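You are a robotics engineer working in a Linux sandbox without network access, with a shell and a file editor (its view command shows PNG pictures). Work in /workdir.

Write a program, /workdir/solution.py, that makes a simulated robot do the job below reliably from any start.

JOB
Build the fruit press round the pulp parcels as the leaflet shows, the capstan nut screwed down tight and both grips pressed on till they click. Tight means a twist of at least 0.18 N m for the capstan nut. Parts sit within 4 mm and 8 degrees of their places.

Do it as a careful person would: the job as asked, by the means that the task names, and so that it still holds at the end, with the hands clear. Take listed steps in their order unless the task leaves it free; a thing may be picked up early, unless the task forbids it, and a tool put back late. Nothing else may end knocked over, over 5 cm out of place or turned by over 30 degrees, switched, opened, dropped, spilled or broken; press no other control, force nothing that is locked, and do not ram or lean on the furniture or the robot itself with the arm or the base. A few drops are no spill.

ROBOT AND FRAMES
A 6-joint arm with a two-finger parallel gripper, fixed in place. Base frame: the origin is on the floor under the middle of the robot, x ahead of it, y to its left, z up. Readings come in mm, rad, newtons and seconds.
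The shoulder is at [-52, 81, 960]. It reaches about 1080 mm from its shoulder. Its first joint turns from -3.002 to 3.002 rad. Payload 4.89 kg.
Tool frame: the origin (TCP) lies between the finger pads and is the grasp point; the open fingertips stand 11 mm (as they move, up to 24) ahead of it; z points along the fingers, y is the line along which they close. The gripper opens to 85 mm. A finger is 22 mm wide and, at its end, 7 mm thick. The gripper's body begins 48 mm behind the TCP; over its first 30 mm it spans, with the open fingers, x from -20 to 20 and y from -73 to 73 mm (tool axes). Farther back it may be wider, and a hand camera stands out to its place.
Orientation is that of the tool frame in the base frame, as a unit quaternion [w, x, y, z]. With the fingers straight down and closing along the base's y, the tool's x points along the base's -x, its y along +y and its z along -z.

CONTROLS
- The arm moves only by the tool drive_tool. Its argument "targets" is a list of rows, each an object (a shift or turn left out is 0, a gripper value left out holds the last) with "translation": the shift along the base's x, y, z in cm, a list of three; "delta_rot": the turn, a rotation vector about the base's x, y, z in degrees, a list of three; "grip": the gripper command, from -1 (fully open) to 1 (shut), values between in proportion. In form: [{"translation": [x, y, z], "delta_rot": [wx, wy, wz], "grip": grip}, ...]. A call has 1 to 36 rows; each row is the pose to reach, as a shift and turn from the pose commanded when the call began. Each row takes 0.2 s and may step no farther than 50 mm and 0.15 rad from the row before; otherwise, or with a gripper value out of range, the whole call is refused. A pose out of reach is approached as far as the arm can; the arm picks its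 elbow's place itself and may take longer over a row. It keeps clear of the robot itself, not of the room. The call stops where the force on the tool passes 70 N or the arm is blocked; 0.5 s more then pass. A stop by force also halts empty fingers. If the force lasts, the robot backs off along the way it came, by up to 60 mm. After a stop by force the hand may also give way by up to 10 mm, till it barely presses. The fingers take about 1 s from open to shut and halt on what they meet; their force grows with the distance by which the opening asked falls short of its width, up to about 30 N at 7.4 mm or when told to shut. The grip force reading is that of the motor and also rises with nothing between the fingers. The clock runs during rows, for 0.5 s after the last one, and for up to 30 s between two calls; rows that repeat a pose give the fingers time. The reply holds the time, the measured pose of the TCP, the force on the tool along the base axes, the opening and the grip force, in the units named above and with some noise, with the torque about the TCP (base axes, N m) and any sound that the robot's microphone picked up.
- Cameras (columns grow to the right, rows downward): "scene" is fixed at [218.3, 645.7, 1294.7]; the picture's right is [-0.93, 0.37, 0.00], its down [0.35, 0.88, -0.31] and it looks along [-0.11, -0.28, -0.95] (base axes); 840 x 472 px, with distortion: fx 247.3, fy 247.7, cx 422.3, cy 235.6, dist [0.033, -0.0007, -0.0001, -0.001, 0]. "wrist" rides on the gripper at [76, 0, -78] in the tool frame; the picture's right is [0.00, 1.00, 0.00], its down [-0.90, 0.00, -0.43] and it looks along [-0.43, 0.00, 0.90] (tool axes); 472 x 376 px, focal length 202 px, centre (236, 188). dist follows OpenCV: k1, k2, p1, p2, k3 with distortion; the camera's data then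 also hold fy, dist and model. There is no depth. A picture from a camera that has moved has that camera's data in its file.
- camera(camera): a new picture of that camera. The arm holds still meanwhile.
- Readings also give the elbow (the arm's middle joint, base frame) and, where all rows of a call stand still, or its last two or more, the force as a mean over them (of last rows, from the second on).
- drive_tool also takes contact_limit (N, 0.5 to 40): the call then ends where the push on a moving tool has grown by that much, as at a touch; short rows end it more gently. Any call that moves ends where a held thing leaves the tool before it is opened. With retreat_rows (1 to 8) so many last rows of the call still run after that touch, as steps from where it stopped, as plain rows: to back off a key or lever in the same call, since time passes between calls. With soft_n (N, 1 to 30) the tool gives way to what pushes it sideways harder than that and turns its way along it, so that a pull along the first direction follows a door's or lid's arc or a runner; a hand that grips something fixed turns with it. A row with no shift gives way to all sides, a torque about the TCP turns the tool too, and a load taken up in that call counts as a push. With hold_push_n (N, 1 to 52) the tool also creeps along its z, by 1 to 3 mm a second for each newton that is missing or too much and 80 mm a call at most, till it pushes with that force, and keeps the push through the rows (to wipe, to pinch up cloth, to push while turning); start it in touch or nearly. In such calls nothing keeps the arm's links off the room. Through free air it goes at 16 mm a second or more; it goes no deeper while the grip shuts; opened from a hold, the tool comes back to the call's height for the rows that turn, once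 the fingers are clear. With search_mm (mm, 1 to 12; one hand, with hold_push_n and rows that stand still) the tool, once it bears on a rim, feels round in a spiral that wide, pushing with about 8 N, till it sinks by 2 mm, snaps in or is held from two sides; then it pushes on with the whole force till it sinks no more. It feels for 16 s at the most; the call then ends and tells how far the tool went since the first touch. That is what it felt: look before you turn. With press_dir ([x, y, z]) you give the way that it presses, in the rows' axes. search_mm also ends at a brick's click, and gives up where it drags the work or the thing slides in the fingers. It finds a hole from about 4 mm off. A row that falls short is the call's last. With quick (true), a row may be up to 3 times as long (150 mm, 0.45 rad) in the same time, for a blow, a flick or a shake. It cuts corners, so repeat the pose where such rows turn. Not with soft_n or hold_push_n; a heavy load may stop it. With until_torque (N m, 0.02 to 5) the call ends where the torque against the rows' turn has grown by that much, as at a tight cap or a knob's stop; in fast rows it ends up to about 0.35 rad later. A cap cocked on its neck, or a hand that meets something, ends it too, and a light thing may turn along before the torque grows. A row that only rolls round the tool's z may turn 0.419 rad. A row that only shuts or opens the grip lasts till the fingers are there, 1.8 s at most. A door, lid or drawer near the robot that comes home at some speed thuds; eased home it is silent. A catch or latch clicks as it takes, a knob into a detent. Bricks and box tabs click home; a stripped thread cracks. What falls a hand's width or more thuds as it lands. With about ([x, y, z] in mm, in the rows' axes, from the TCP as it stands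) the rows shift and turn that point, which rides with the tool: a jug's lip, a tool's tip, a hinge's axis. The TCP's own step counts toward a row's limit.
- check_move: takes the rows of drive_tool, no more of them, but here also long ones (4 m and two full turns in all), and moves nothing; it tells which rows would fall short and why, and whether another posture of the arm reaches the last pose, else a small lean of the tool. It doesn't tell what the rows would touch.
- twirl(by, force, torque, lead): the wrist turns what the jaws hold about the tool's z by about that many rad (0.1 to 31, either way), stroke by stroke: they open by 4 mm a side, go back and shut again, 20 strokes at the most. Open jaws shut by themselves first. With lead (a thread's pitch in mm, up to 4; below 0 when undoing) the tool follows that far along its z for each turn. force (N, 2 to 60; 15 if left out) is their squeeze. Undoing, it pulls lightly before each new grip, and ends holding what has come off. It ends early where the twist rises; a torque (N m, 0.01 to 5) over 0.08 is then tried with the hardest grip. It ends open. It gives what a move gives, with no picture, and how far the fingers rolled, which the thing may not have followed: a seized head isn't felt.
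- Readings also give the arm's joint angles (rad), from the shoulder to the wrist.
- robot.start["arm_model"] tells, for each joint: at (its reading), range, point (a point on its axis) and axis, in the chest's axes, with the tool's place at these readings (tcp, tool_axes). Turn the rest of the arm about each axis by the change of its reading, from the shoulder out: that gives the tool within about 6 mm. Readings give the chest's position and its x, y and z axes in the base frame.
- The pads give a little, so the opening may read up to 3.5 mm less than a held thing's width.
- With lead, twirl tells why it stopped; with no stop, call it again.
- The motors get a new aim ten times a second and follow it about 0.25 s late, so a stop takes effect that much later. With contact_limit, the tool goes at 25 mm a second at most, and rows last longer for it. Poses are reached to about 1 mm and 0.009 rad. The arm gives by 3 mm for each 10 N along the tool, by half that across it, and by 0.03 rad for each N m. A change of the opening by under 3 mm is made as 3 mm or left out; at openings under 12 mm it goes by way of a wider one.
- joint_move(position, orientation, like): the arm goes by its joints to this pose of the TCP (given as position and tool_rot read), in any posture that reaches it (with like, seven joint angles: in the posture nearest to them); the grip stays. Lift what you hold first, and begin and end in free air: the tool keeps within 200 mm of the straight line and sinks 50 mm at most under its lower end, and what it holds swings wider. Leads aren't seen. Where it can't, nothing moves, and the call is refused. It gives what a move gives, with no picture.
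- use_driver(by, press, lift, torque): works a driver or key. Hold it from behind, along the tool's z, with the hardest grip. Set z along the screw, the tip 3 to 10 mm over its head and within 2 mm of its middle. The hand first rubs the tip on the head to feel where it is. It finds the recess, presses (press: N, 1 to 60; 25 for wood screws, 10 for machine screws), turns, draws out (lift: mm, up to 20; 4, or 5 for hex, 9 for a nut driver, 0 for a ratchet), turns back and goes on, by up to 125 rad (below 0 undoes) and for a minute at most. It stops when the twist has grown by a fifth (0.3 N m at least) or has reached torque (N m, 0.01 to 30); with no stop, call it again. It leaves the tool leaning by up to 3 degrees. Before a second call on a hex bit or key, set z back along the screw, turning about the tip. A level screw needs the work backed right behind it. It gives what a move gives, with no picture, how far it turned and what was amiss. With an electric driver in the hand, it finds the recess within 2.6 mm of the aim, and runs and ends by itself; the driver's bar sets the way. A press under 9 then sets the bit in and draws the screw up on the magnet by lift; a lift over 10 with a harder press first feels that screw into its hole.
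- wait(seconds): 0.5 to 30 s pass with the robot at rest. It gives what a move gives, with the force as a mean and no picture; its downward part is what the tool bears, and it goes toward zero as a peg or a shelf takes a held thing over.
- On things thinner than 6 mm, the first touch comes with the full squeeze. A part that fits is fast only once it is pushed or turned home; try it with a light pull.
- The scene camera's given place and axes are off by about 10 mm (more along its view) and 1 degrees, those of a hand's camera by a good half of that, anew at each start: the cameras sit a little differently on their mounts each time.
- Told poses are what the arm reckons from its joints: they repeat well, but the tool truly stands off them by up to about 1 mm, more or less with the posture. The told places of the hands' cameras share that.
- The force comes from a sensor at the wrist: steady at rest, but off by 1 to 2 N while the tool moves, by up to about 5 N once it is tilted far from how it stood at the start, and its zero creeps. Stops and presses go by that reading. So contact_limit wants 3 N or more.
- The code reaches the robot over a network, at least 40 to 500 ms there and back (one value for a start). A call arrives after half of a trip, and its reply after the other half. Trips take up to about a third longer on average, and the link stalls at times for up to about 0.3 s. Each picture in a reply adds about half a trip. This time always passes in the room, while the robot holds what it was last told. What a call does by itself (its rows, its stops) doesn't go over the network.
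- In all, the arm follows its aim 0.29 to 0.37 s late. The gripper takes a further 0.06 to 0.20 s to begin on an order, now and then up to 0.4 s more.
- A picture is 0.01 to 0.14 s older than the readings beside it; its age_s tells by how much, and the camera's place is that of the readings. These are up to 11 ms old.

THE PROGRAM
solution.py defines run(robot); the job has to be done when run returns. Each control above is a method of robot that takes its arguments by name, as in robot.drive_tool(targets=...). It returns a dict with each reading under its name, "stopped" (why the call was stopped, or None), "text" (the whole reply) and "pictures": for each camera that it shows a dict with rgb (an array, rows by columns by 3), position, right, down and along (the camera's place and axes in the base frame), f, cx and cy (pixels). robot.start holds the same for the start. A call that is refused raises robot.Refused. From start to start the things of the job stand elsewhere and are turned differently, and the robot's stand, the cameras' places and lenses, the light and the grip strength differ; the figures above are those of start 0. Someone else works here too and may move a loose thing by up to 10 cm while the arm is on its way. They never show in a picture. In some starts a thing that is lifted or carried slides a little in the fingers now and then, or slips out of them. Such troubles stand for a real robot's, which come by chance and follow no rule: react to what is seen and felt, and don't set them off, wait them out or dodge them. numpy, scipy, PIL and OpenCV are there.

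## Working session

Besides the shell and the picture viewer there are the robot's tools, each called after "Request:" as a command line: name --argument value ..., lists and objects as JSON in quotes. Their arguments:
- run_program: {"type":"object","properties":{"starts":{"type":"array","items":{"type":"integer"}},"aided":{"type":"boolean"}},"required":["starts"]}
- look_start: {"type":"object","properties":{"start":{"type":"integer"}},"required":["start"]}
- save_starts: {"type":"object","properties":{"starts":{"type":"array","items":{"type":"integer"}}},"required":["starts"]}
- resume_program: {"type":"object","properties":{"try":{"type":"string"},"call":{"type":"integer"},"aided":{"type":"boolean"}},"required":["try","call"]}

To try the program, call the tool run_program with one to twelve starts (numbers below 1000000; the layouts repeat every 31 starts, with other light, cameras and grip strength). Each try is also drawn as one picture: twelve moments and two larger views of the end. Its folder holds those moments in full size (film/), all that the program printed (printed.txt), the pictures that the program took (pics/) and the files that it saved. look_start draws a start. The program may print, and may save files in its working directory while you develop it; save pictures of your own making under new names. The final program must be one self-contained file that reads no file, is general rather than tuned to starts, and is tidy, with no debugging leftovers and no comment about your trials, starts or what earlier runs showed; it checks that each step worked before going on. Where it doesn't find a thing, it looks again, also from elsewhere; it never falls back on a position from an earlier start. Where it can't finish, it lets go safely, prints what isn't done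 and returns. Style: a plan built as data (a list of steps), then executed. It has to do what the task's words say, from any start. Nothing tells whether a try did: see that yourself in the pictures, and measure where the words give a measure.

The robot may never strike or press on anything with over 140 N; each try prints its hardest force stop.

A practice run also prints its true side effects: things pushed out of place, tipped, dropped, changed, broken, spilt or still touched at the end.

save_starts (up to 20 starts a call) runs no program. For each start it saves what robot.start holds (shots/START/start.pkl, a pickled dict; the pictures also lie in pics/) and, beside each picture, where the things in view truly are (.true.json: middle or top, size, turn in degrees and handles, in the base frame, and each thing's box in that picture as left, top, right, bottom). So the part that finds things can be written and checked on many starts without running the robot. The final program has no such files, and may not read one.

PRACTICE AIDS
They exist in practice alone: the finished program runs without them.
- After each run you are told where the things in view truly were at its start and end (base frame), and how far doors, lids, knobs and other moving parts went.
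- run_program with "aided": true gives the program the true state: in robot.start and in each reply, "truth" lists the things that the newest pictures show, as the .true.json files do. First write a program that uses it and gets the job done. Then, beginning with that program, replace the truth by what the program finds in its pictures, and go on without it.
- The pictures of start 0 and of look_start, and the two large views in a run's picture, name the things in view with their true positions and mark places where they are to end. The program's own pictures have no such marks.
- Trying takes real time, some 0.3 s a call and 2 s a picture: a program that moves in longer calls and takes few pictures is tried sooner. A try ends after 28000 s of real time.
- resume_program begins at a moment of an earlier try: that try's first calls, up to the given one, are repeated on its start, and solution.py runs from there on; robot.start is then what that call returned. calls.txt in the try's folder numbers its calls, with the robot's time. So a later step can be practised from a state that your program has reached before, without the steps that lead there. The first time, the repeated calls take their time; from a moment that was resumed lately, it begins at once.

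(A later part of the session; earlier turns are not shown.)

Request:
run_program --starts '[124,127,129,108,101,102,105,106,110,116,118,120]' --aided false

```text
start 124: the program ran to its end; ended at 1111 s after 466 calls; force stops 0; side effects: none; picture: runs/037_start124/film.png
truly, at the start (base frame, mm): fruit press pan middle [566.0, 495.0, 846.0], turned -45.0 degrees; drain disc middle [273.0, 569.0, 758.0], turned -111.0 degrees; pulp parcel middle [429.0, 605.0, 769.0], turned -71.0 degrees; basket half middle [154.0, 732.0, 782.0], turned 150.0 degrees; locking staple middle [793.0, 204.0, 769.0], turned -11.0 degrees; pressing board middle [537.0, 287.0, 757.0], turned -56.0 degrees; pressing block middle [644.0, 633.0, 752.0], turned -121.0 degrees; pulp parcel middle [452.0, 754.0, 769.0], turned 139.0 degrees; basket half middle [311.0, 751.0, 782.0], turned -57.0 degrees; locking staple middle [832.0, 196.0, 769.0], turned -11.0 degrees; pressing board middle [825.0, 452.0, 757.0], turned 43.0 degrees; pressing block middle [755.0, 83.0, 752.0], turned -165.0 degrees; pressure plate middle [869.0, 336.0, 749.0], turned 69.0 degrees; capstan nut middle [910.0, 42.0, 754.0], turned 149.0 degrees; wooden grip middle [754.0, 279.0, 752.0], turned 161.0 degrees; wooden grip middle [680.0, 408.0, 752.0], turned -105.0 degrees
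truly, at the end (base frame, mm): fruit press pan middle [566.0, 495.0, 846.0], turned -45.0 degrees; basket half middle [602.0, 530.0, 837.0], turned -46.0 degrees; locking staple middle [633.0, 446.0, 872.0], turned 134.0 degrees; pressing board middle [596.0, 526.0, 874.0], turned -46.0 degrees; pressing block middle [558.0, 523.0, 899.0], turned -46.0 degrees; basket half middle [549.0, 481.0, 837.0], turned 133.0 degrees; locking staple middle [517.0, 566.0, 872.0], turned -47.0 degrees; pressing board middle [553.0, 485.0, 874.0], turned 134.0 degrees; pressing block middle [592.0, 488.0, 899.0], turned -46.0 degrees; pressure plate middle [577.0, 506.0, 920.0], turned 85.0 degrees; capstan nut middle [576.0, 506.0, 943.0], turned 90.0 degrees; wooden grip middle [576.0, 561.0, 961.0], turned -162.0 degrees; wooden grip middle [576.0, 451.0, 961.0], turned -116.0 degrees; leaflet middle [844.0, 704.0, 873.0], turned -39.0 degrees
The press is built.

start 127: the program ran to its end; ended at 317 s after 133 calls; force stops 0; side effects: none; picture: runs/037_start127/film.png
truly, at the start (base frame, mm): fruit press pan middle [672.0, -460.0, 846.0], turned -135.0 degrees; drain disc middle [696.0, -205.0, 758.0], turned -159.0 degrees; pulp parcel middle [866.0, -347.0, 769.0], turned -8.0 degrees; basket half middle [856.0, -97.0, 782.0], turned 68.0 degrees; locking staple middle [295.0, -637.0, 769.0], turned -150.0 degrees; pressing board middle [476.0, -559.0, 757.0], turned -142.0 degrees; pressing block middle [543.0, -349.0, 752.0], turned -5.0 degrees; pulp parcel middle [1078.0, -340.0, 769.0], turned 133.0 degrees; basket half middle [976.0, -182.0, 782.0], turned -140.0 degrees; locking staple middle [260.0, -657.0, 769.0], turned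 -150.0 degrees; pressing board middle [405.0, -495.0, 757.0], turned 54.0 degrees; pressing block middle [756.0, -622.0, 752.0], turned 150.0 degrees; pressure plate middle [568.0, -605.0, 749.0], turned 38.0 degrees; capstan nut middle [409.0, -706.0, 754.0], turned 23.0 degrees; wooden grip middle [324.0, -563.0, 752.0], turned -122.0 degrees; wooden grip middle [291.0, -742.0, 752.0], turned 88.0 degrees
truly, at the end (base frame, mm): fruit press pan middle [672.0, -460.0, 846.0], turned -135.0 degrees; drain disc middle [683.0, -470.0, 813.0], turned 174.0 degrees; pulp parcel middle [658.0, -445.0, 828.0], turned 42.0 degrees; basket half middle [856.0, -97.0, 782.0], turned 68.0 degrees; locking staple middle [295.0, -637.0, 769.0], turned -150.0 degrees; pressing board middle [476.0, -559.0, 757.0], turned -142.0 degrees; pressing block middle [543.0, -349.0, 752.0], turned -5.0 degrees; pulp parcel middle [714.0, -504.0, 828.0], turned -133.0 degrees; basket half middle [976.0, -182.0, 782.0], turned -140.0 degrees; locking staple middle [260.0, -657.0, 769.0], turned -150.0 degrees; pressing board middle [405.0, -495.0, 757.0], turned 54.0 degrees; pressing block middle [756.0, -622.0, 752.0], turned 150.0 degrees; pressure plate middle [568.0, -605.0, 749.0], turned 38.0 degrees; capstan nut middle [409.0, -706.0, 754.0], turned 23.0 degrees; wooden grip middle [324.0, -563.0, 752.0], turned -122.0 degrees; wooden grip middle [291.0, -742.0, 752.0], turned 88.0 degrees
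Stopped: there is no way to take hold of the parcel
Not done: second pulp parcel; first basket half; second basket half; first locking staple; second locking staple; first pressing board; second pressing board; first pressing block; second pressing block; pressure plate; capstan nut screwed down tight; first grip pressed on; second grip pressed on; check that the nut is still tight

start 129: the program ran to its end; ended at 1107 s after 426 calls; force stops 0; side effects: none; picture: runs/037_start129/film.png
truly, at the start (base frame, mm): fruit press pan middle [622.0, -348.0, 846.0], turned -41.0 degrees; drain disc middle [784.0, -155.0, 758.0], turned -46.0 degrees; pulp parcel middle [852.0, -281.0, 769.0], turned 81.0 degrees; basket half middle [931.0, 9.0, 782.0], turned 75.0 degrees; locking staple middle [373.0, -630.0, 769.0], turned -118.0 degrees; pressing board middle [529.0, -655.0, 757.0], turned -139.0 degrees; pressing block middle [705.0, -606.0, 752.0], turned -31.0 degrees; pulp parcel middle [1045.0, -265.0, 769.0], turned 91.0 degrees; basket half middle [970.0, -151.0, 782.0], turned -142.0 degrees; locking staple middle [354.0, -666.0, 769.0], turned -118.0 degrees; pressing board middle [497.0, -508.0, 757.0], turned -123.0 degrees; pressing block middle [433.0, -797.0, 752.0], turned -124.0 degrees; pressure plate middle [586.0, -761.0, 749.0], turned -125.0 degrees; capstan nut middle [369.0, -832.0, 754.0], turned 121.0 degrees; wooden grip middle [389.0, -503.0, 752.0], turned -72.0 degrees; wooden grip middle [418.0, -581.0, 752.0], turned 90.0 degrees
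truly, at the end (base frame, mm): fruit press pan middle [622.0, -348.0, 846.0], turned -41.0 degrees; basket half middle [656.0, -309.0, 837.0], turned -41.0 degrees; locking staple middle [569.0, -282.0, 872.0], turned -42.0 degrees; pressing board middle [613.0, -360.0, 874.0], turned 139.0 degrees; pressing block middle [649.0, -352.0, 899.0], turned 139.0 degrees; pulp parcel middle [657.0, -309.0, 828.0], turned -39.0 degrees; basket half middle [608.0, -364.0, 837.0], turned 139.0 degrees; locking staple middle [695.0, -391.0, 872.0], turned -42.0 degrees; pressing board middle [651.0, -315.0, 874.0], turned -41.0 degrees; pressing block middle [613.0, -321.0, 899.0], turned -41.0 degrees; pressure plate middle [633.0, -337.0, 920.0], turned -92.0 degrees; capstan nut middle [632.0, -337.0, 943.0], turned 99.0 degrees; wooden grip middle [641.0, -391.0, 961.0], turned 175.0 degrees; wooden grip middle [624.0, -282.0, 961.0], turned 171.0 degrees
The press is built.

start 108: the program ran to its end; ended at 1009 s after 397 calls; force stops 0; side effects: none; picture: runs/037_start108/film.png
truly, at the start (base frame, mm): fruit press pan middle [828.0, 99.0, 846.0], turned -92.0 degrees; drain disc middle [687.0, 327.0, 758.0], turned 103.0 degrees; pulp parcel middle [983.0, 301.0, 769.0], turned 92.0 degrees; basket half middle [723.0, 547.0, 782.0], turned -82.0 degrees; locking staple middle [707.0, -233.0, 769.0], turned -80.0 degrees; pressing board middle [651.0, -116.0, 757.0], turned -7.0 degrees; pressing block middle [973.0, -141.0, 752.0], turned 68.0 degrees; pulp parcel middle [852.0, 353.0, 769.0], turned 12.0 degrees; basket half middle [993.0, 489.0, 782.0], turned -32.0 degrees; locking staple middle [713.0, -272.0, 769.0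], turned -80.0 degrees; pressing board middle [775.0, -100.0, 757.0], turned -69.0 degrees; pressing block middle [1044.0, -226.0, 752.0], turned -97.0 degrees; pressure plate middle [825.0, -334.0, 749.0], turned -70.0 degrees; capstan nut middle [717.0, -442.0, 754.0], turned -161.0 degrees; wooden grip middle [592.0, -355.0, 752.0], turned -146.0 degrees; wooden grip middle [707.0, -370.0, 752.0], turned -38.0 degrees
truly, at the end (base frame, mm): fruit press pan middle [828.0, 99.0, 846.0], turned -92.0 degrees; drain disc middle [844.0, 98.0, 813.0], turned 70.0 degrees; basket half middle [880.0, 97.0, 837.0], turned -92.0 degrees; locking staple middle [840.0, 16.0, 872.0], turned 86.0 degrees; pressing board middle [813.0, 100.0, 874.0], turned 88.0 degrees; pressing block middle [843.0, 75.0, 899.0], turned 88.0 degrees; basket half middle [807.0, 100.0, 837.0], turned 88.0 degrees; locking staple middle [846.0, 182.0, 872.0], turned 87.0 degrees; pressing board middle [873.0, 97.0, 874.0], turned -92.0 degrees; pressing block middle [844.0, 123.0, 899.0], turned -93.0 degrees; pressure plate middle [844.0, 98.0, 920.0], turned -38.0 degrees; capstan nut middle [843.0, 98.0, 943.0], turned 49.0 degrees; wooden grip middle [807.0, 57.0, 961.0], turned -178.0 degrees; wooden grip middle [880.0, 139.0, 961.0], turned -159.0 degrees; leaflet middle [1145.0, 64.0, 873.0], turned -87.0 degrees
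The press is built.

start 101: the program ran to its end; ended at 854 s after 376 calls; force stops 0; side effects: none; picture: runs/037_start101/film.png
truly, at the start (base frame, mm): fruit press pan middle [495.0, 636.0, 846.0], turned -45.0 degrees; drain disc middle [205.0, 732.0, 758.0], turned -47.0 degrees; pulp parcel middle [337.0, 780.0, 769.0], turned -69.0 degrees; basket half middle [77.0, 837.0, 782.0], turned 82.0 degrees; locking staple middle [647.0, 251.0, 769.0], turned -29.0 degrees; pressing board middle [554.0, 386.0, 757.0], turned 86.0 degrees; pressing block middle [702.0, 365.0, 752.0], turned 11.0 degrees; pulp parcel middle [454.0, 849.0, 769.0], turned -159.0 degrees; basket half middle [199.0, 1000.0, 782.0], turned 156.0 degrees; locking staple middle [682.0, 232.0, 769.0], turned -29.0 degrees; pressing board middle [417.0, 482.0, 757.0], turned 129.0 degrees; pressing block middle [685.0, 578.0, 752.0], turned 123.0 degrees; pressure plate middle [927.0, 473.0, 749.0], turned -43.0 degrees; capstan nut middle [600.0, 474.0, 754.0], turned -48.0 degrees; wooden grip middle [781.0, 566.0, 752.0], turned -137.0 degrees; wooden grip middle [731.0, 518.0, 752.0], turned -45.0 degrees
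truly, at the end (base frame, mm): fruit press pan middle [495.0, 636.0, 846.0], turned -45.0 degrees; drain disc middle [506.0, 647.0, 813.0], turned -74.0 degrees; basket half middle [482.0, 620.0, 837.0], turned 136.0 degrees; locking staple middle [568.0, 588.0, 872.0], turned 136.0 degrees; pressing board middle [487.0, 625.0, 874.0], turned 136.0 degrees; pressing block middle [526.0, 630.0, 899.0], turned -44.0 degrees; basket half middle [532.0, 672.0, 837.0], turned -44.0 degrees; locking staple middle [448.0, 703.0, 872.0], turned 136.0 degrees; pressing board middle [528.0, 667.0, 874.0], turned -44.0 degrees; pressing block middle [492.0, 664.0, 899.0], turned 136.0 degrees; pressure plate middle [506.0, 647.0, 920.0], turned 63.0 degrees; capstan nut middle [505.0, 647.0, 943.0], turned 97.0 degrees; wooden grip middle [512.0, 593.0, 961.0], turned -105.0 degrees; wooden grip middle [499.0, 702.0, 961.0], turned -118.0 degrees; leaflet middle [805.0, 812.0, 873.0], turned -52.0 degrees
The press is built.

start 102: the program ran to its end; ended at 825 s after 329 calls; force stops 0; side effects: none; picture: runs/037_start102/film.png
truly, at the start (base frame, mm): fruit press pan middle [624.0, 45.0, 846.0], turned -178.0 degrees; drain disc middle [563.0, 379.0, 758.0], turned -90.0 degrees; pulp parcel middle [463.0, 71.0, 769.0], turned 89.0 degrees; basket half middle [637.0, 545.0, 782.0], turned -23.0 degrees; locking staple middle [571.0, -306.0, 769.0], turned -128.0 degrees; pressing board middle [499.0, -161.0, 757.0], turned 3.0 degrees; pressing block middle [747.0, -138.0, 752.0], turned 172.0 degrees; pulp parcel middle [728.0, 253.0, 769.0], turned 24.0 degrees; basket half middle [729.0, 386.0, 782.0], turned -179.0 degrees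; locking staple middle [547.0, -338.0, 769.0], turned -128.0 degrees; pressing board middle [606.0, -174.0, 757.0], turned -94.0 degrees; pressing block middle [783.0, 47.0, 752.0], turned -176.0 degrees; pressure plate middle [841.0, -265.0, 749.0], turned -5.0 degrees; capstan nut middle [693.0, -295.0, 754.0], turned 72.0 degrees; wooden grip middle [457.0, -283.0, 752.0], turned 23.0 degrees; wooden grip middle [842.0, -181.0, 752.0], turned 32.0 degrees
truly, at the end (base frame, mm): fruit press pan middle [624.0, 45.0, 846.0], turned -178.0 degrees; drain disc middle [625.0, 30.0, 813.0], turned -119.0 degrees; basket half middle [624.0, 67.0, 837.0], turned 2.0 degrees; locking staple middle [707.0, 33.0, 872.0], turned -179.0 degrees; pressing board middle [625.0, 60.0, 874.0], turned 1.0 degrees; pressing block middle [649.0, 32.0, 899.0], turned -179.0 degrees; basket half middle [626.0, -6.0, 837.0], turned -179.0 degrees; locking staple middle [543.0, 29.0, 872.0], turned 1.0 degrees; pressing board middle [626.0, 1.0, 874.0], turned -179.0 degrees; pressing block middle [602.0, 29.0, 899.0], turned -179.0 degrees; pressure plate middle [625.0, 30.0, 920.0], turned 13.0 degrees; capstan nut middle [624.0, 30.0, 943.0], turned 135.0 degrees; wooden grip middle [585.0, 69.0, 961.0], turned 169.0 degrees; wooden grip middle [663.0, -8.0, 961.0], turned -162.0 degrees; leaflet middle [985.0, 64.0, 873.0], turned -89.0 degrees
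The press is built.

start 105: the program ran to its end; ended at 928 s after 369 calls; force stops 0; side effects: none; picture: runs/037_start105/film.png
truly, at the start (base frame, mm): fruit press pan middle [704.0, 96.0, 846.0], turned -95.0 degrees; drain disc middle [600.0, 286.0, 758.0], turned -179.0 degrees; pulp parcel middle [760.0, 271.0, 769.0], turned -33.0 degrees; basket half middle [572.0, 514.0, 782.0], turned 61.0 degrees; locking staple middle [554.0, -322.0, 769.0], turned -92.0 degrees; pressing board middle [563.0, -218.0, 757.0], turned 6.0 degrees; pressing block middle [856.0, 106.0, 752.0], turned 178.0 degrees; pulp parcel middle [909.0, 418.0, 769.0], turned 74.0 degrees; basket half middle [741.0, 512.0, 782.0], turned -93.0 degrees; locking staple middle [553.0, -362.0, 769.0], turned -92.0 degrees; pressing board middle [719.0, -127.0, 757.0], turned -113.0 degrees; pressing block middle [560.0, -109.0, 752.0], turned 15.0 degrees; pressure plate middle [834.0, -269.0, 749.0], turned 56.0 degrees; capstan nut middle [698.0, -300.0, 754.0], turned -45.0 degrees; wooden grip middle [634.0, -81.0, 752.0], turned 110.0 degrees; wooden grip middle [810.0, -82.0, 752.0], turned 141.0 degrees
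truly, at the end (base frame, mm): fruit press pan middle [704.0, 96.0, 846.0], turned -95.0 degrees; basket half middle [683.0, 96.0, 837.0], turned 86.0 degrees; locking staple middle [712.0, 9.0, 872.0], turned 85.0 degrees; pressing board middle [689.0, 95.0, 874.0], turned 86.0 degrees; pressing block middle [721.0, 116.0, 899.0], turned -95.0 degrees; basket half middle [755.0, 90.0, 837.0], turned -95.0 degrees; locking staple middle [725.0, 175.0, 872.0], turned 85.0 degrees; pressing board middle [748.0, 89.0, 874.0], turned -95.0 degrees; pressing block middle [718.0, 68.0, 899.0], turned 85.0 degrees; pressure plate middle [720.0, 95.0, 920.0], turned 80.0 degrees; capstan nut middle [719.0, 95.0, 943.0], turned 48.0 degrees; wooden grip middle [682.0, 54.0, 961.0], turned -177.0 degrees; wooden grip middle [756.0, 135.0, 961.0], turned 154.0 degrees; leaflet middle [1017.0, 102.0, 873.0], turned -85.0 degrees
The press is built.

start 106: the program ran to its end; ended at 784 s after 328 calls; force stops 0; side effects: none; picture: runs/037_start106/film.png
truly, at the start (base frame, mm): fruit press pan middle [697.0, 81.0, 846.0], turned 97.0 degrees; drain disc middle [562.0, 291.0, 758.0], turned -8.0 degrees; pulp parcel middle [493.0, 128.0, 769.0], turned 77.0 degrees; basket half middle [535.0, 514.0, 782.0], turned 140.0 degrees; locking staple middle [492.0, -269.0, 769.0], turned -76.0 degrees; pressing board middle [494.0, -160.0, 757.0], turned 167.0 degrees; pressing block middle [763.0, -164.0, 752.0], turned 56.0 degrees; pulp parcel middle [730.0, 281.0, 769.0], turned 45.0 degrees; basket half middle [794.0, 498.0, 782.0], turned 27.0 degrees; locking staple middle [501.0, -307.0, 769.0], turned -76.0 degrees; pressing board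 middle [862.0, -328.0, 757.0], turned -167.0 degrees; pressing block middle [499.0, 11.0, 752.0], turned -159.0 degrees; pressure plate middle [602.0, -529.0, 749.0], turned -40.0 degrees; capstan nut middle [591.0, -233.0, 754.0], turned -92.0 degrees; wooden grip middle [631.0, -115.0, 752.0], turned 173.0 degrees; wooden grip middle [677.0, -272.0, 752.0], turned 34.0 degrees
truly, at the end (base frame, mm): fruit press pan middle [697.0, 81.0, 846.0], turned 97.0 degrees; drain disc middle [683.0, 80.0, 813.0], turned -30.0 degrees; basket half middle [719.0, 83.0, 837.0], turned -83.0 degrees; locking staple middle [693.0, -3.0, 872.0], turned -84.0 degrees; pressing board middle [654.0, 77.0, 874.0], turned 97.0 degrees; pressing block middle [682.0, 104.0, 899.0], turned 97.0 degrees; basket half middle [647.0, 75.0, 837.0], turned 97.0 degrees; locking staple middle [673.0, 162.0, 872.0], turned -83.0 degrees; pressing board middle [714.0, 83.0, 874.0], turned -83.0 degrees; pressing block middle [688.0, 56.0, 899.0], turned -83.0 degrees; pressure plate middle [683.0, 79.0, 920.0], turned 12.0 degrees; capstan nut middle [682.0, 79.0, 943.0], turned -124.0 degrees; wooden grip middle [713.0, 125.0, 961.0], turned 162.0 degrees; wooden grip middle [652.0, 33.0, 961.0], turned 178.0 degrees; leaflet middle [972.0, 141.0, 873.0], turned -97.0 degrees
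The press is built.

start 110: the program ran to its end; ended at 860 s after 365 calls; force stops 0; side effects: none; picture: runs/037_start110/film.png
truly, at the start (base frame, mm): fruit press pan middle [650.0, -150.0, 846.0], turned -90.0 degrees; drain disc middle [523.0, 32.0, 758.0], turned -84.0 degrees; pulp parcel middle [640.0, 63.0, 769.0], turned -95.0 degrees; basket half middle [504.0, 234.0, 782.0], turned -83.0 degrees; locking staple middle [532.0, -571.0, 769.0], turned -77.0 degrees; pressing board middle [501.0, -363.0, 757.0], turned 89.0 degrees; pressing block middle [823.0, -65.0, 752.0], turned 159.0 degrees; pulp parcel middle [735.0, 80.0, 769.0], turned 41.0 degrees; basket half middle [721.0, 320.0, 782.0], turned 21.0 degrees; locking staple middle [541.0, -610.0, 769.0], turned -77.0 degrees; pressing board middle [518.0, -477.0, 757.0], turned 179.0 degrees; pressing block middle [713.0, -309.0, 752.0], turned 117.0 degrees; pressure plate middle [742.0, -488.0, 749.0], turned 22.0 degrees; capstan nut middle [767.0, -625.0, 754.0], turned -47.0 degrees; wooden grip middle [625.0, -663.0, 752.0], turned 45.0 degrees; wooden grip middle [442.0, -623.0, 752.0], turned -149.0 degrees
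truly, at the end (base frame, mm): fruit press pan middle [650.0, -150.0, 846.0], turned -90.0 degrees; drain disc middle [666.0, -150.0, 813.0], turned -52.0 degrees; basket half middle [629.0, -151.0, 837.0], turned 90.0 degrees; locking staple middle [666.0, -68.0, 872.0], turned -87.0 degrees; pressing board middle [695.0, -150.0, 874.0], turned -90.0 degrees; pressing block middle [667.0, -174.0, 899.0], turned -90.0 degrees; basket half middle [702.0, -150.0, 837.0], turned -90.0 degrees; locking staple middle [665.0, -234.0, 872.0], turned -90.0 degrees; pressing board middle [636.0, -150.0, 874.0], turned 90.0 degrees; pressing block middle [665.0, -127.0, 899.0], turned 90.0 degrees; pressure plate middle [666.0, -151.0, 920.0], turned 42.0 degrees; capstan nut middle [665.0, -150.0, 943.0], turned -134.0 degrees; wooden grip middle [703.0, -110.0, 961.0], turned 149.0 degrees; wooden grip middle [627.0, -190.0, 961.0], turned 162.0 degrees; leaflet middle [1003.0, -71.0, 873.0], turned -98.0 degrees
The press is built.

start 116: the program ran to its end; ended at 790 s after 329 calls; force stops 0; side effects: none; picture: runs/037_start116/film.png
truly, at the start (base frame, mm): fruit press pan middle [527.0, 542.0, 846.0], turned 38.0 degrees; drain disc middle [303.0, 444.0, 758.0], turned 61.0 degrees; pulp parcel middle [352.0, 647.0, 769.0], turned -27.0 degrees; basket half middle [119.0, 704.0, 782.0], turned 170.0 degrees; locking staple middle [694.0, 109.0, 769.0], turned -72.0 degrees; pressing board middle [549.0, 230.0, 757.0], turned 35.0 degrees; pressing block middle [640.0, 413.0, 752.0], turned -44.0 degrees; pulp parcel middle [439.0, 761.0, 769.0], turned 29.0 degrees; basket half middle [228.0, 870.0, 782.0], turned -84.0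 degrees; locking staple middle [707.0, 70.0, 769.0], turned -72.0 degrees; pressing board middle [604.0, 321.0, 757.0], turned -45.0 degrees; pressing block middle [749.0, 482.0, 752.0], turned 147.0 degrees; pressure plate middle [719.0, 254.0, 749.0], turned 117.0 degrees; capstan nut middle [808.0, 397.0, 754.0], turned -107.0 degrees; wooden grip middle [477.0, 273.0, 752.0], turned -78.0 degrees; wooden grip middle [695.0, 362.0, 752.0], turned 175.0 degrees
truly, at the end (base frame, mm): fruit press pan middle [527.0, 542.0, 846.0], turned 38.0 degrees; drain disc middle [518.0, 553.0, 813.0], turned 71.0 degrees; basket half middle [496.0, 582.0, 837.0], turned 38.0 degrees; locking staple middle [453.0, 502.0, 872.0], turned 39.0 degrees; pressing board middle [500.0, 576.0, 874.0], turned 38.0 degrees; pressing block middle [537.0, 567.0, 899.0], turned 39.0 degrees; basket half middle [540.0, 524.0, 837.0], turned -142.0 degrees; locking staple middle [584.0, 604.0, 872.0], turned 39.0 degrees; pressing board middle [536.0, 530.0, 874.0], turned -142.0 degrees; pressing block middle [499.0, 538.0, 899.0], turned -142.0 degrees; pressure plate middle [519.0, 554.0, 920.0], turned 147.0 degrees; capstan nut middle [518.0, 553.0, 943.0], turned 178.0 degrees; wooden grip middle [463.0, 555.0, 961.0], turned -122.0 degrees; wooden grip middle [573.0, 551.0, 961.0], turned -103.0 degrees; leaflet middle [736.0, 756.0, 873.0], turned -40.0 degrees
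The press is built.

start 118: the program ran to its end; ended at 845 s after 337 calls; force stops 0; side effects: none; picture: runs/037_start118/film.png
truly, at the start (base frame, mm): fruit press pan middle [539.0, 601.0, 846.0], turned -44.0 degrees; drain disc middle [302.0, 679.0, 758.0], turned -28.0 degrees; pulp parcel middle [436.0, 751.0, 769.0], turned -2.0 degrees; basket half middle [147.0, 784.0, 782.0], turned -46.0 degrees; locking staple middle [724.0, 271.0, 769.0], turned -42.0 degrees; pressing board middle [556.0, 358.0, 757.0], turned 110.0 degrees; pressing block middle [878.0, 328.0, 752.0], turned 17.0 degrees; pulp parcel middle [503.0, 845.0, 769.0], turned 174.0 degrees; basket half middle [149.0, 919.0, 782.0], turned -50.0 degrees; locking staple middle [754.0, 244.0, 769.0], turned -42.0 degrees; pressing board middle [646.0, 454.0, 757.0], turned -143.0 degrees; pressing block middle [782.0, 443.0, 752.0], turned -88.0 degrees; pressure plate middle [895.0, 537.0, 749.0], turned 39.0 degrees; capstan nut middle [744.0, 562.0, 754.0], turned -157.0 degrees; wooden grip middle [651.0, 298.0, 752.0], turned 7.0 degrees; wooden grip middle [695.0, 342.0, 752.0], turned 125.0 degrees
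truly, at the end (base frame, mm): fruit press pan middle [539.0, 601.0, 846.0], turned -44.0 degrees; drain disc middle [550.0, 613.0, 813.0], turned -58.0 degrees; basket half middle [575.0, 639.0, 837.0], turned -44.0 degrees; locking staple middle [610.0, 555.0, 872.0], turned -43.0 degrees; pressing board middle [570.0, 635.0, 874.0], turned -43.0 degrees; pressing block middle [567.0, 595.0, 899.0], turned -44.0 degrees; basket half middle [525.0, 586.0, 837.0], turned 137.0 degrees; locking staple middle [489.0, 670.0, 872.0], turned -44.0 degrees; pressing board middle [529.0, 590.0, 874.0], turned 136.0 degrees; pressing block middle [533.0, 630.0, 899.0], turned -44.0 degrees; pressure plate middle [549.0, 611.0, 920.0], turned 146.0 degrees; capstan nut middle [549.0, 612.0, 943.0], turned 95.0 degrees; wooden grip middle [545.0, 667.0, 961.0], turned -100.0 degrees; wooden grip middle [554.0, 558.0, 961.0], turned -113.0 degrees; leaflet middle [756.0, 883.0, 873.0], turned -54.0 degrees
The press is built.

start 120: the program ran to its end; ended at 942 s after 377 calls; force stops 0; side effects: none; picture: runs/037_start120/film.png
truly, at the start (base frame, mm): fruit press pan middle [460.0, 601.0, 846.0], turned -45.0 degrees; drain disc middle [212.0, 643.0, 758.0], turned 159.0 degrees; pulp parcel middle [338.0, 849.0, 769.0], turned 102.0 degrees; basket half middle [113.0, 806.0, 782.0], turned -45.0 degrees; locking staple middle [693.0, 261.0, 769.0], turned -44.0 degrees; pressing board middle [484.0, 349.0, 757.0], turned -94.0 degrees; pressing block middle [696.0, 580.0, 752.0], turned -139.0 degrees; pulp parcel middle [301.0, 733.0, 769.0], turned -56.0 degrees; basket half middle [187.0, 857.0, 782.0], turned -42.0 degrees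; locking staple middle [722.0, 233.0, 769.0], turned -44.0 degrees; pressing board middle [588.0, 462.0, 757.0], turned -58.0 degrees; pressing block middle [766.0, 377.0, 752.0], turned 100.0 degrees; pressure plate middle [819.0, 508.0, 749.0], turned -118.0 degrees; capstan nut middle [792.0, 196.0, 754.0], turned -139.0 degrees; wooden grip middle [642.0, 540.0, 752.0], turned 97.0 degrees; wooden grip middle [534.0, 234.0, 752.0], turned 128.0 degrees
truly, at the end (base frame, mm): fruit press pan middle [460.0, 601.0, 846.0], turned -45.0 degrees; drain disc middle [471.0, 613.0, 813.0], turned 130.0 degrees; basket half middle [446.0, 587.0, 837.0], turned 135.0 degrees; locking staple middle [531.0, 554.0, 872.0], turned 134.0 degrees; pressing board middle [493.0, 633.0, 874.0], turned -45.0 degrees; pressing block middle [455.0, 630.0, 899.0], turned 135.0 degrees; basket half middle [497.0, 638.0, 837.0], turned -45.0 degrees; locking staple middle [412.0, 671.0, 872.0], turned 135.0 degrees; pressing board middle [450.0, 592.0, 874.0], turned 135.0 degrees; pressing block middle [489.0, 596.0, 899.0], turned 135.0 degrees; pressure plate middle [471.0, 612.0, 920.0], turned -39.0 degrees; capstan nut middle [470.0, 612.0, 943.0], turned -89.0 degrees; wooden grip middle [470.0, 667.0, 961.0], turned -107.0 degrees; wooden grip middle [471.0, 557.0, 961.0], turned -122.0 degrees; leaflet middle [688.0, 881.0, 873.0], turned -36.0 degrees
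The press is built.
```

```bash
cd /workdir; for s in 124 129 108 101 102 105 106 110 116 118 120; do echo "== $s"; grep -E '!!!!!|left the tool|fallen|heard: (thud|crack)|leant| -> \[' runs/037_start$s/log.txt | cut -c1-190; done; echo; awk '/===== 3/,0' runs/037_start127/log.txt | cut -c1-230
```

```text
== 124
[118 238s]   drive_tool {} z [391.5, 671.7, 888.7] F [-0.1, -0.1, 0.2] T [0.01, -0.02, -0.01] op 0.0 26.7 stopped in row 17: the held thing left the tool; the commanded pose is now the measu
[118 238s] !!!!! Setback the arm was stopped: stopped in row 17: the held thing left the tool; the commanded pose is now the measured one
[127 252s] fallen half score 0.68 lean 90 bottom 0.0 at [208. 626. 775.] up [-0. -1.  0.] cpu 11
[133 279s] fallen half score 1.20 lean 90 bottom 0.0 at [200. 624. 775.] up [ 0.1 -1.  -0. ] cpu 7
[133 279s] move half lean 90 cost 14.1 tilt 41 cam high w 10 back [-28.  -9.  34.] -> [257. 652. 747.] tilt 51 lean 6 at [200. 624. 775.] r 640 cpu 2.5
[155 335s] fallen half score 1.13 lean 0 bottom 0.0 at [257. 648. 783.] up [0. 0. 1.] cpu 2
[163 354s]   drive_tool {} z [342.8, 665.8, 863.3] F [-2.3, 1.9, -0.5] T [-0.25, -0.3, -0.11] op 0.0 29.8 stopped in row 5: the held thing left the tool; the commanded pose is now the measur
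[163 354s] !!!!! Setback the arm was stopped: stopped in row 5: the held thing left the tool; the commanded pose is now the measured one
[172 370s] fallen half score 1.10 lean 0 bottom 0.0 at [280. 617. 783.] up [0. 0. 1.] cpu 2
[180 389s]   drive_tool {} z [430.1, 623.1, 972.4] F [2.8, -0.8, 0.2] T [0.06, 0.29, 0.05] op 0.0 29.5 stopped in row 10: the held thing left the tool; the commanded pose is now the measured
[180 389s] !!!!! Setback the arm was stopped: stopped in row 10: the held thing left the tool; the commanded pose is now the measured one
[189 405s] fallen half score 1.23 lean 90 bottom 0.0 at [436. 639. 775.] up [ 0.1 -1.   0. ] cpu 8
[189 405s] move half lean 90 cost 16.1 tilt 28 cam low w 10 back [ 4. 21. 40.] -> [336. 602. 745.] tilt 63 lean 8 at [436. 639. 775.] r 742 cpu 2.4
[212 471s] fallen half score 1.10 lean 0 bottom 0.0 at [340. 597. 783.] up [-0.  0.  1.] cpu 2
[317 677s] move block lean 0 cost 17.0 tilt 31 cam low w 27 back [0. 0. 0.] -> [335. 605. 741.] tilt 30 lean 3 at [643. 632. 753.] r 860 cpu 6.9
[337 719s] fallen block score 1.30 lean 0 bottom 0.0 at [336. 606. 752.] up [ 0. -0.  1.] cpu 0
[418 1026s] move grip lean 0 cost 12.6 tilt 46 cam low w 23 back [0. 0. 0.] -> [242. 680. 750.] tilt 46 lean 0 at [679. 408. 751.] r 742 cpu 1.6
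== 129
[91 206s] move parcel lean 0 cost 20.0 tilt 30 cam low w 54 back [0. 0. 0.] -> [ 786. -149.  740.] tilt 33 lean 3 at [1044. -264.  769.] r 1019 cpu 2.2
[99 226s]   drive_tool {} z [1002.4, -226.3, 876.2] F [0.8, -1.0, 0.6] T [0.06, 0.19, 0.12] op 0.0 13.7 stopped in row 6: the held thing left the tool; the commanded pose is now the measured
[99 226s] !!!!! Setback the arm was stopped: stopped in row 6: the held thing left the tool; the commanded pose is now the measured one
[108 241s] fallen parcel score 0.93 lean 0 bottom 0.0 at [1048. -254.  768.] up [0. 0. 1.] cpu 11
[108 241s] move parcel lean 0 cost 18.8 tilt 25 cam low w 46 back [0. 0. 0.] -> [ 786. -148.  740.] tilt 27 lean 3 at [1048. -254.  768.] r 1020 cpu 2.9
[110 258s] !!!!! Setback the parcel was not where it had been
[118 272s] fallen parcel score 0.89 lean 0 bottom 0.0 at [1048. -254.  768.] up [0. 0. 1.] cpu 11
[124 292s] fallen parcel score 0.89 lean 0 bottom 0.0 at [1048. -253.  768.] up [0. 0. 1.] cpu 9
[124 292s] move parcel lean 0 cost 18.9 tilt 25 cam high w 49 back [0. 0. 0.] -> [ 786. -148.  740.] tilt 28 lean 3 at [1048. -253.  768.] r 1020 cpu 2.9
[145 352s] fallen parcel score 0.93 lean 0 bottom 0.0 at [ 784. -149.  768.] up [-0. -0.  1.] cpu 0
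[241 560s] !!!!! Setback the board has slipped
[254 590s] fallen board score 1.01 lean 0 bottom 0.0 at [ 529. -653.  757.] up [-0. -0.  1.] cpu 1
[367 989s] !!!!! Setback the grip needs another grasp
== 108
[91 195s] move parcel lean 0 cost 18.0 tilt 23 cam high w 51 back [0. 0. 0.] -> [713. 283. 740.] tilt 26 lean 3 at [985. 299. 768.] r 972 cpu 3.5
[112 242s] fallen parcel score 0.98 lean 0 bottom 0.0 at [711. 283. 768.] up [0. 0. 1.] cpu 0
[320 844s]   drive_tool {} z [845.7, -48.5, 943.5] F [2.1, -2.6, -0.2] T [0.27, 0.2, 0.26] op 0.0 25.1 stopped in row 19: the held thing left the tool; the commanded pose is now the measured
[320 844s] !!!!! Setback the arm was stopped: stopped in row 19: the held thing left the tool; the commanded pose is now the measured one
[329 860s] fallen grip score 0.86 lean 0 bottom 0.0 at [ 834. -200.  750.] up [-0.   1.   0.1] cpu 2
[335 878s] fallen grip score 1.00 lean 0 bottom 0.0 at [ 834. -200.  750.] up [0.  1.  0.1] cpu 0
== 101
[123 238s] move half lean 0 cost 12.9 tilt 46 cam low w 10 back [0. 0. 0.] -> [161. 824. 740.] tilt 46 lean 0 at [ 198. 1000.  784.] r 1010 cpu 2.1
[328 772s] move grip lean 0 cost 9.6 tilt 14 cam low w 23 back [0. 0. 0.] -> [194. 813. 750.] tilt 14 lean 0 at [781. 566. 753.] r 916 cpu 1.1
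== 102
== 105
[240 520s] move block lean 0 cost 18.1 tilt 55 cam high w 24 back [0. 0. 0.] -> [650. 471. 740.] tilt 55 lean 0 at [856. 105. 752.] r 803 cpu 2.9
== 106
== 110
[268 526s] move nut lean 0 cost 9.4 tilt 14 cam low w 29 back [0. 0. 0.] -> [644. 208. 739.] tilt 14 lean 0 at [ 767. -626.  755.] r 945 cpu 0.8
== 116
== 118
== 120
[152 326s] fallen half score 1.07 lean 0 bottom 0.0 at [114. 807. 782.] up [-0. -0.  1.] cpu 3

[73 157s] ===== 3 second pulp parcel real 190 cpu 19
[73 157s] move parcel lean 0 cost 19.0 tilt 43 cam low w 62 back [0. 0. 0.] -> [ 717. -228.  739.] tilt 45 lean 3 at [1077. -340.  768.] r 1073 cpu 2.5
[75 164s] recheck parcel True [-0.6  0.1 -0.4] [ 0.   0.  -0.7] ag 0.48 at [1078. -341.  768.]
[76 166s]   drive_tool {} z 828.4 F [0.2, 0.6, 1.4] T [0.03, 0.08, -0.07] op 77.1 0.2 
[77 169s]   drive_tool {'contact_limit': 6.0} z 790.8 F [0.9, 0.6, 1.2] T [0.05, 0.12, -0.07] op 77.1 0.0 
[78 171s]   drive_tool {} z 791.0 F [0.3, 0.9, 1.3] T [0.01, 0.13, -0.1] op 60.0 35.9 mean force: [0.87, 0.65, 1.46]
[79 173s]   drive_tool {'contact_limit': 18.0} z 815.3 F [0.8, 0.3, -1.2] T [0.07, 0.1, -0.02] op 60.0 35.6 
[80 173s] held parcel True [ 0.1 -0.1  0.4] [0.4 0.  0.4] ag 0.83 n 148 fits 2 op 60.0 Fz -1.2
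[82 178s] held parcel True [-0.1 -0.1  0.1] [0.  0.1 0.1] ag 0.82 n 146 fits 2 op 60.0 Fz -1.0
[83 180s]   drive_tool {} z 804.5 F [0.3, 0.1, 0.2] T [0.19, 0.18, -0.05] op 60.0 35.6 
[84 182s]   drive_tool {'contact_limit': 6.0} z 791.5 F [1.0, -0.1, 1.9] T [0.15, 0.17, -0.01] op 60.0 35.2 stopped in row 9: the force on the tool changed by as much as was asked; the commanded pose now lies on the row's line, as
[85 184s]   drive_tool {} z 791.5 F [0.8, 0.2, 1.9] T [0.14, 0.14, -0.05] op 69.9 0.1 mean force: [1.0, 0.08, 1.88]
[86 186s] put_down -> None
[87 187s]   drive_tool {} z 861.0 F [0.8, 0.7, 0.5] T [0.02, 0.03, -0.14] op 69.9 0.1 
[93 199s] fallen parcel score 1.01 lean 0 bottom 0.0 at [ 716. -228.  767.] up [ 0. -0.  1.] cpu 0
[93 199s] seek parcel -> None
[93 199s] move parcel lean 0 cost 5.3 tilt 14 cam high w 41 back [0. 0. 0.] -> press tilt 14 lean 0 at [ 716. -228.  767.] r 695 cpu 1.1
[95 208s] recheck parcel True [-2.1  0.4  0.2] [ 0.  -0.   0.4] ag 0.64 at [ 717. -230.  767.]
[96 210s]   drive_tool {} z 833.0 F [-0.1, -0.5, 0.9] T [0.14, -0.05, 0.0] op 56.1 0.1 
[97 213s]   drive_tool {'contact_limit': 6.0} z 792.4 F [0.2, -0.3, 1.0] T [0.1, 0.02, -0.01] op 56.1 0.1 
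[98 215s]   drive_tool {} z 792.8 F [0.1, -0.3, 1.0] T [0.15, -0.06, 0.04] op 38.4 36.8 mean force: [0.03, -0.04, 1.19]
[99 216s]   drive_tool {'contact_limit': 18.0} z 817.1 F [-0.1, -0.1, -1.7] T [0.07, -0.02, -0.02] op 38.4 37.0 
[100 216s] held parcel True [-0.8  0.4  0.4] [0.4 4.3 0.5] ag 0.70 n 101 fits 1 op 38.4 Fz -1.7
[103 228s] held parcel True [ 1.2 -0.6  0.5] [ 9.6  1.9 -1. ] ag 0.74 n 130 fits 33 op 37.5 Fz -1.9
[103 228s] press [ 0.1  0.4  0.1 -0.1] ag 0.81 n 833 own [0.3 0.1 0.4]
[105 234s]   drive_tool {'contact_limit': 6.0} z 860.8 F [0.2, 0.8, 0.0] T [-0.01, 0.09, 0.01] op 37.5 36.5 
[106 236s]   drive_tool {'contact_limit': 6.0} z 859.6 F [0.2, 0.0, -1.5] T [-0.01, 0.0, -0.02] op 37.5 36.9 stopped in row 5: the force on the tool changed by as much as was asked; the commanded pose now lies on the row's line, a
[107 238s]   drive_tool {'contact_limit': 13.0} z 854.9 F [-1.4, -2.8, 8.1] T [0.1, -0.15, -0.01] op 37.5 36.9 
[107 238s] lowered parcel [ 1.3 -2.7  1.8]
[108 241s]   drive_tool {} z 854.9 F [0.2, 0.0, 0.5] T [-0.03, -0.01, -0.02] op 48.9 0.6 mean force: [0.14, -0.01, 0.32]
[109 244s]   drive_tool {'contact_limit': 6.0} z 893.1 F [0.4, 0.1, -0.3] T [-0.01, -0.03, -0.05] op 48.9 0.1 
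[113 250s] press [-0.2 -0.3 -0.3  0.2] ag 0.71 n 1382 own [0.8 0.4 1. ]
[113 250s] onpress parcel ag 0.28 n 145 [ 0.1 35.4 59.5] [0.  0.  0.3] moved [0. 0. 0.]
[113 250s] onpress parcel ag 0.49 n 157 [ 0.  39.1 69.9] [0. 0. 5.] moved [ 2.6 -2.6 10.4]
[115 256s] press [ 0.3 -0.1 -0.1 -0. ] ag 0.76 n 1392 own [0.6 0.4 0.2]
[115 256s] onpress parcel ag 0.38 n 161 [ 1.3 38.  59.4] [ 0.   0.  -0.8] moved [ -1.7   0.  -10.5]
[115 256s] onpress parcel ag 0.40 n 166 [-0.3 38.9 63.4] [ 0.   0.  -4.8] moved [1.7 0.5 4. ]
[117 262s] press [-0.3  0.4  0.2 -0.3] ag 0.74 n 1466 own [0.2 0.8 0.3]
[117 262s] onpress parcel ag 0.23 n 100 [-0.1 39.1 63.4] [ 0.  0. -5.] moved [0. 0. 0.]
[117 262s] onpress parcel ag 0.63 n 123 [ 0.9 41.7 69.2] [0.  0.  2.5] moved [ 1.  -2.6  5.8]
[117 262s] sits_right -> False
[117 262s] !!!!! Setback the parcel does not stay in its place
[118 264s]   wait {'seconds': 0.5} z 959.4 F [-0.1, 0.1, -0.3] T [0.0, -0.04, -0.01] op 84.9 0.1 mean force: [0.15, -0.13, -0.22]
[119 265s] recover -> None
[119 265s] ===== 3 second pulp parcel real 282 cpu 26
[125 277s] press [-0.3 -0.5 -0.5  0.2] ag 0.71 n 1502 own [0.2 0.5 0.2]
[125 277s] fallen parcel score 0.63 lean 88 bottom 87.8 at [ 828. -738.  872.] up [0.6 0.8 0. ] cpu 10
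[131 298s] fallen parcel score 0.85 lean 70 bottom 35.5 at [ 771. -799.  828.] up [-0.7  0.6  0.3] cpu 9
[131 298s] seek parcel -> None
[131 298s] !!!!! Trouble there is no way to take hold of the parcel
[132 316s]   wait {'seconds': 0.5} z 1034.5 F [-0.7, -0.6, 1.0] T [0.19, -0.15, 0.02] op 84.9 0.1 mean force: [-0.59, -0.61, 1.03]
[133 317s] recover -> None
[133 317s] end real 351 cpu 53
```

```bash
cd /workdir/v; export OMP_NUM_THREADS=1; cat show.py; python3 show.py 037_start127 100_held 103_held 113_on 115_on 117_on 125_fallen 131_fallen 075_recheck 095_recheck
```

```text
import sys,glob,cv2,u
d=(glob.glob('/workdir/runs/'+sys.argv[1]) or sorted(glob.glob('/workdir/runs/*'+sys.argv[1]+'*')))[-1]
fs=[f for a in sys.argv[2:] for f in sorted(glob.glob(d+'/dbg/'+a+'*'))]
n=len(fs);sc=1 if n==1 else .8 if n<=2 else .55 if n<=6 else .4
print([f.split('/')[-1] for f in fs])
u.sheet([cv2.resize(cv2.imread(f),None,fx=sc,fy=sc,interpolation=cv2.INTER_AREA) for f in fs],min(n,2 if n<=2 else 3 if n<=6 else 4))
['100_held.jpg', '103_held.jpg', '113_on.jpg', '115_on.jpg', '117_on.jpg', '125_fallen.jpg', '131_fallen.jpg', '075_recheck.jpg', '095_recheck.jpg']
```

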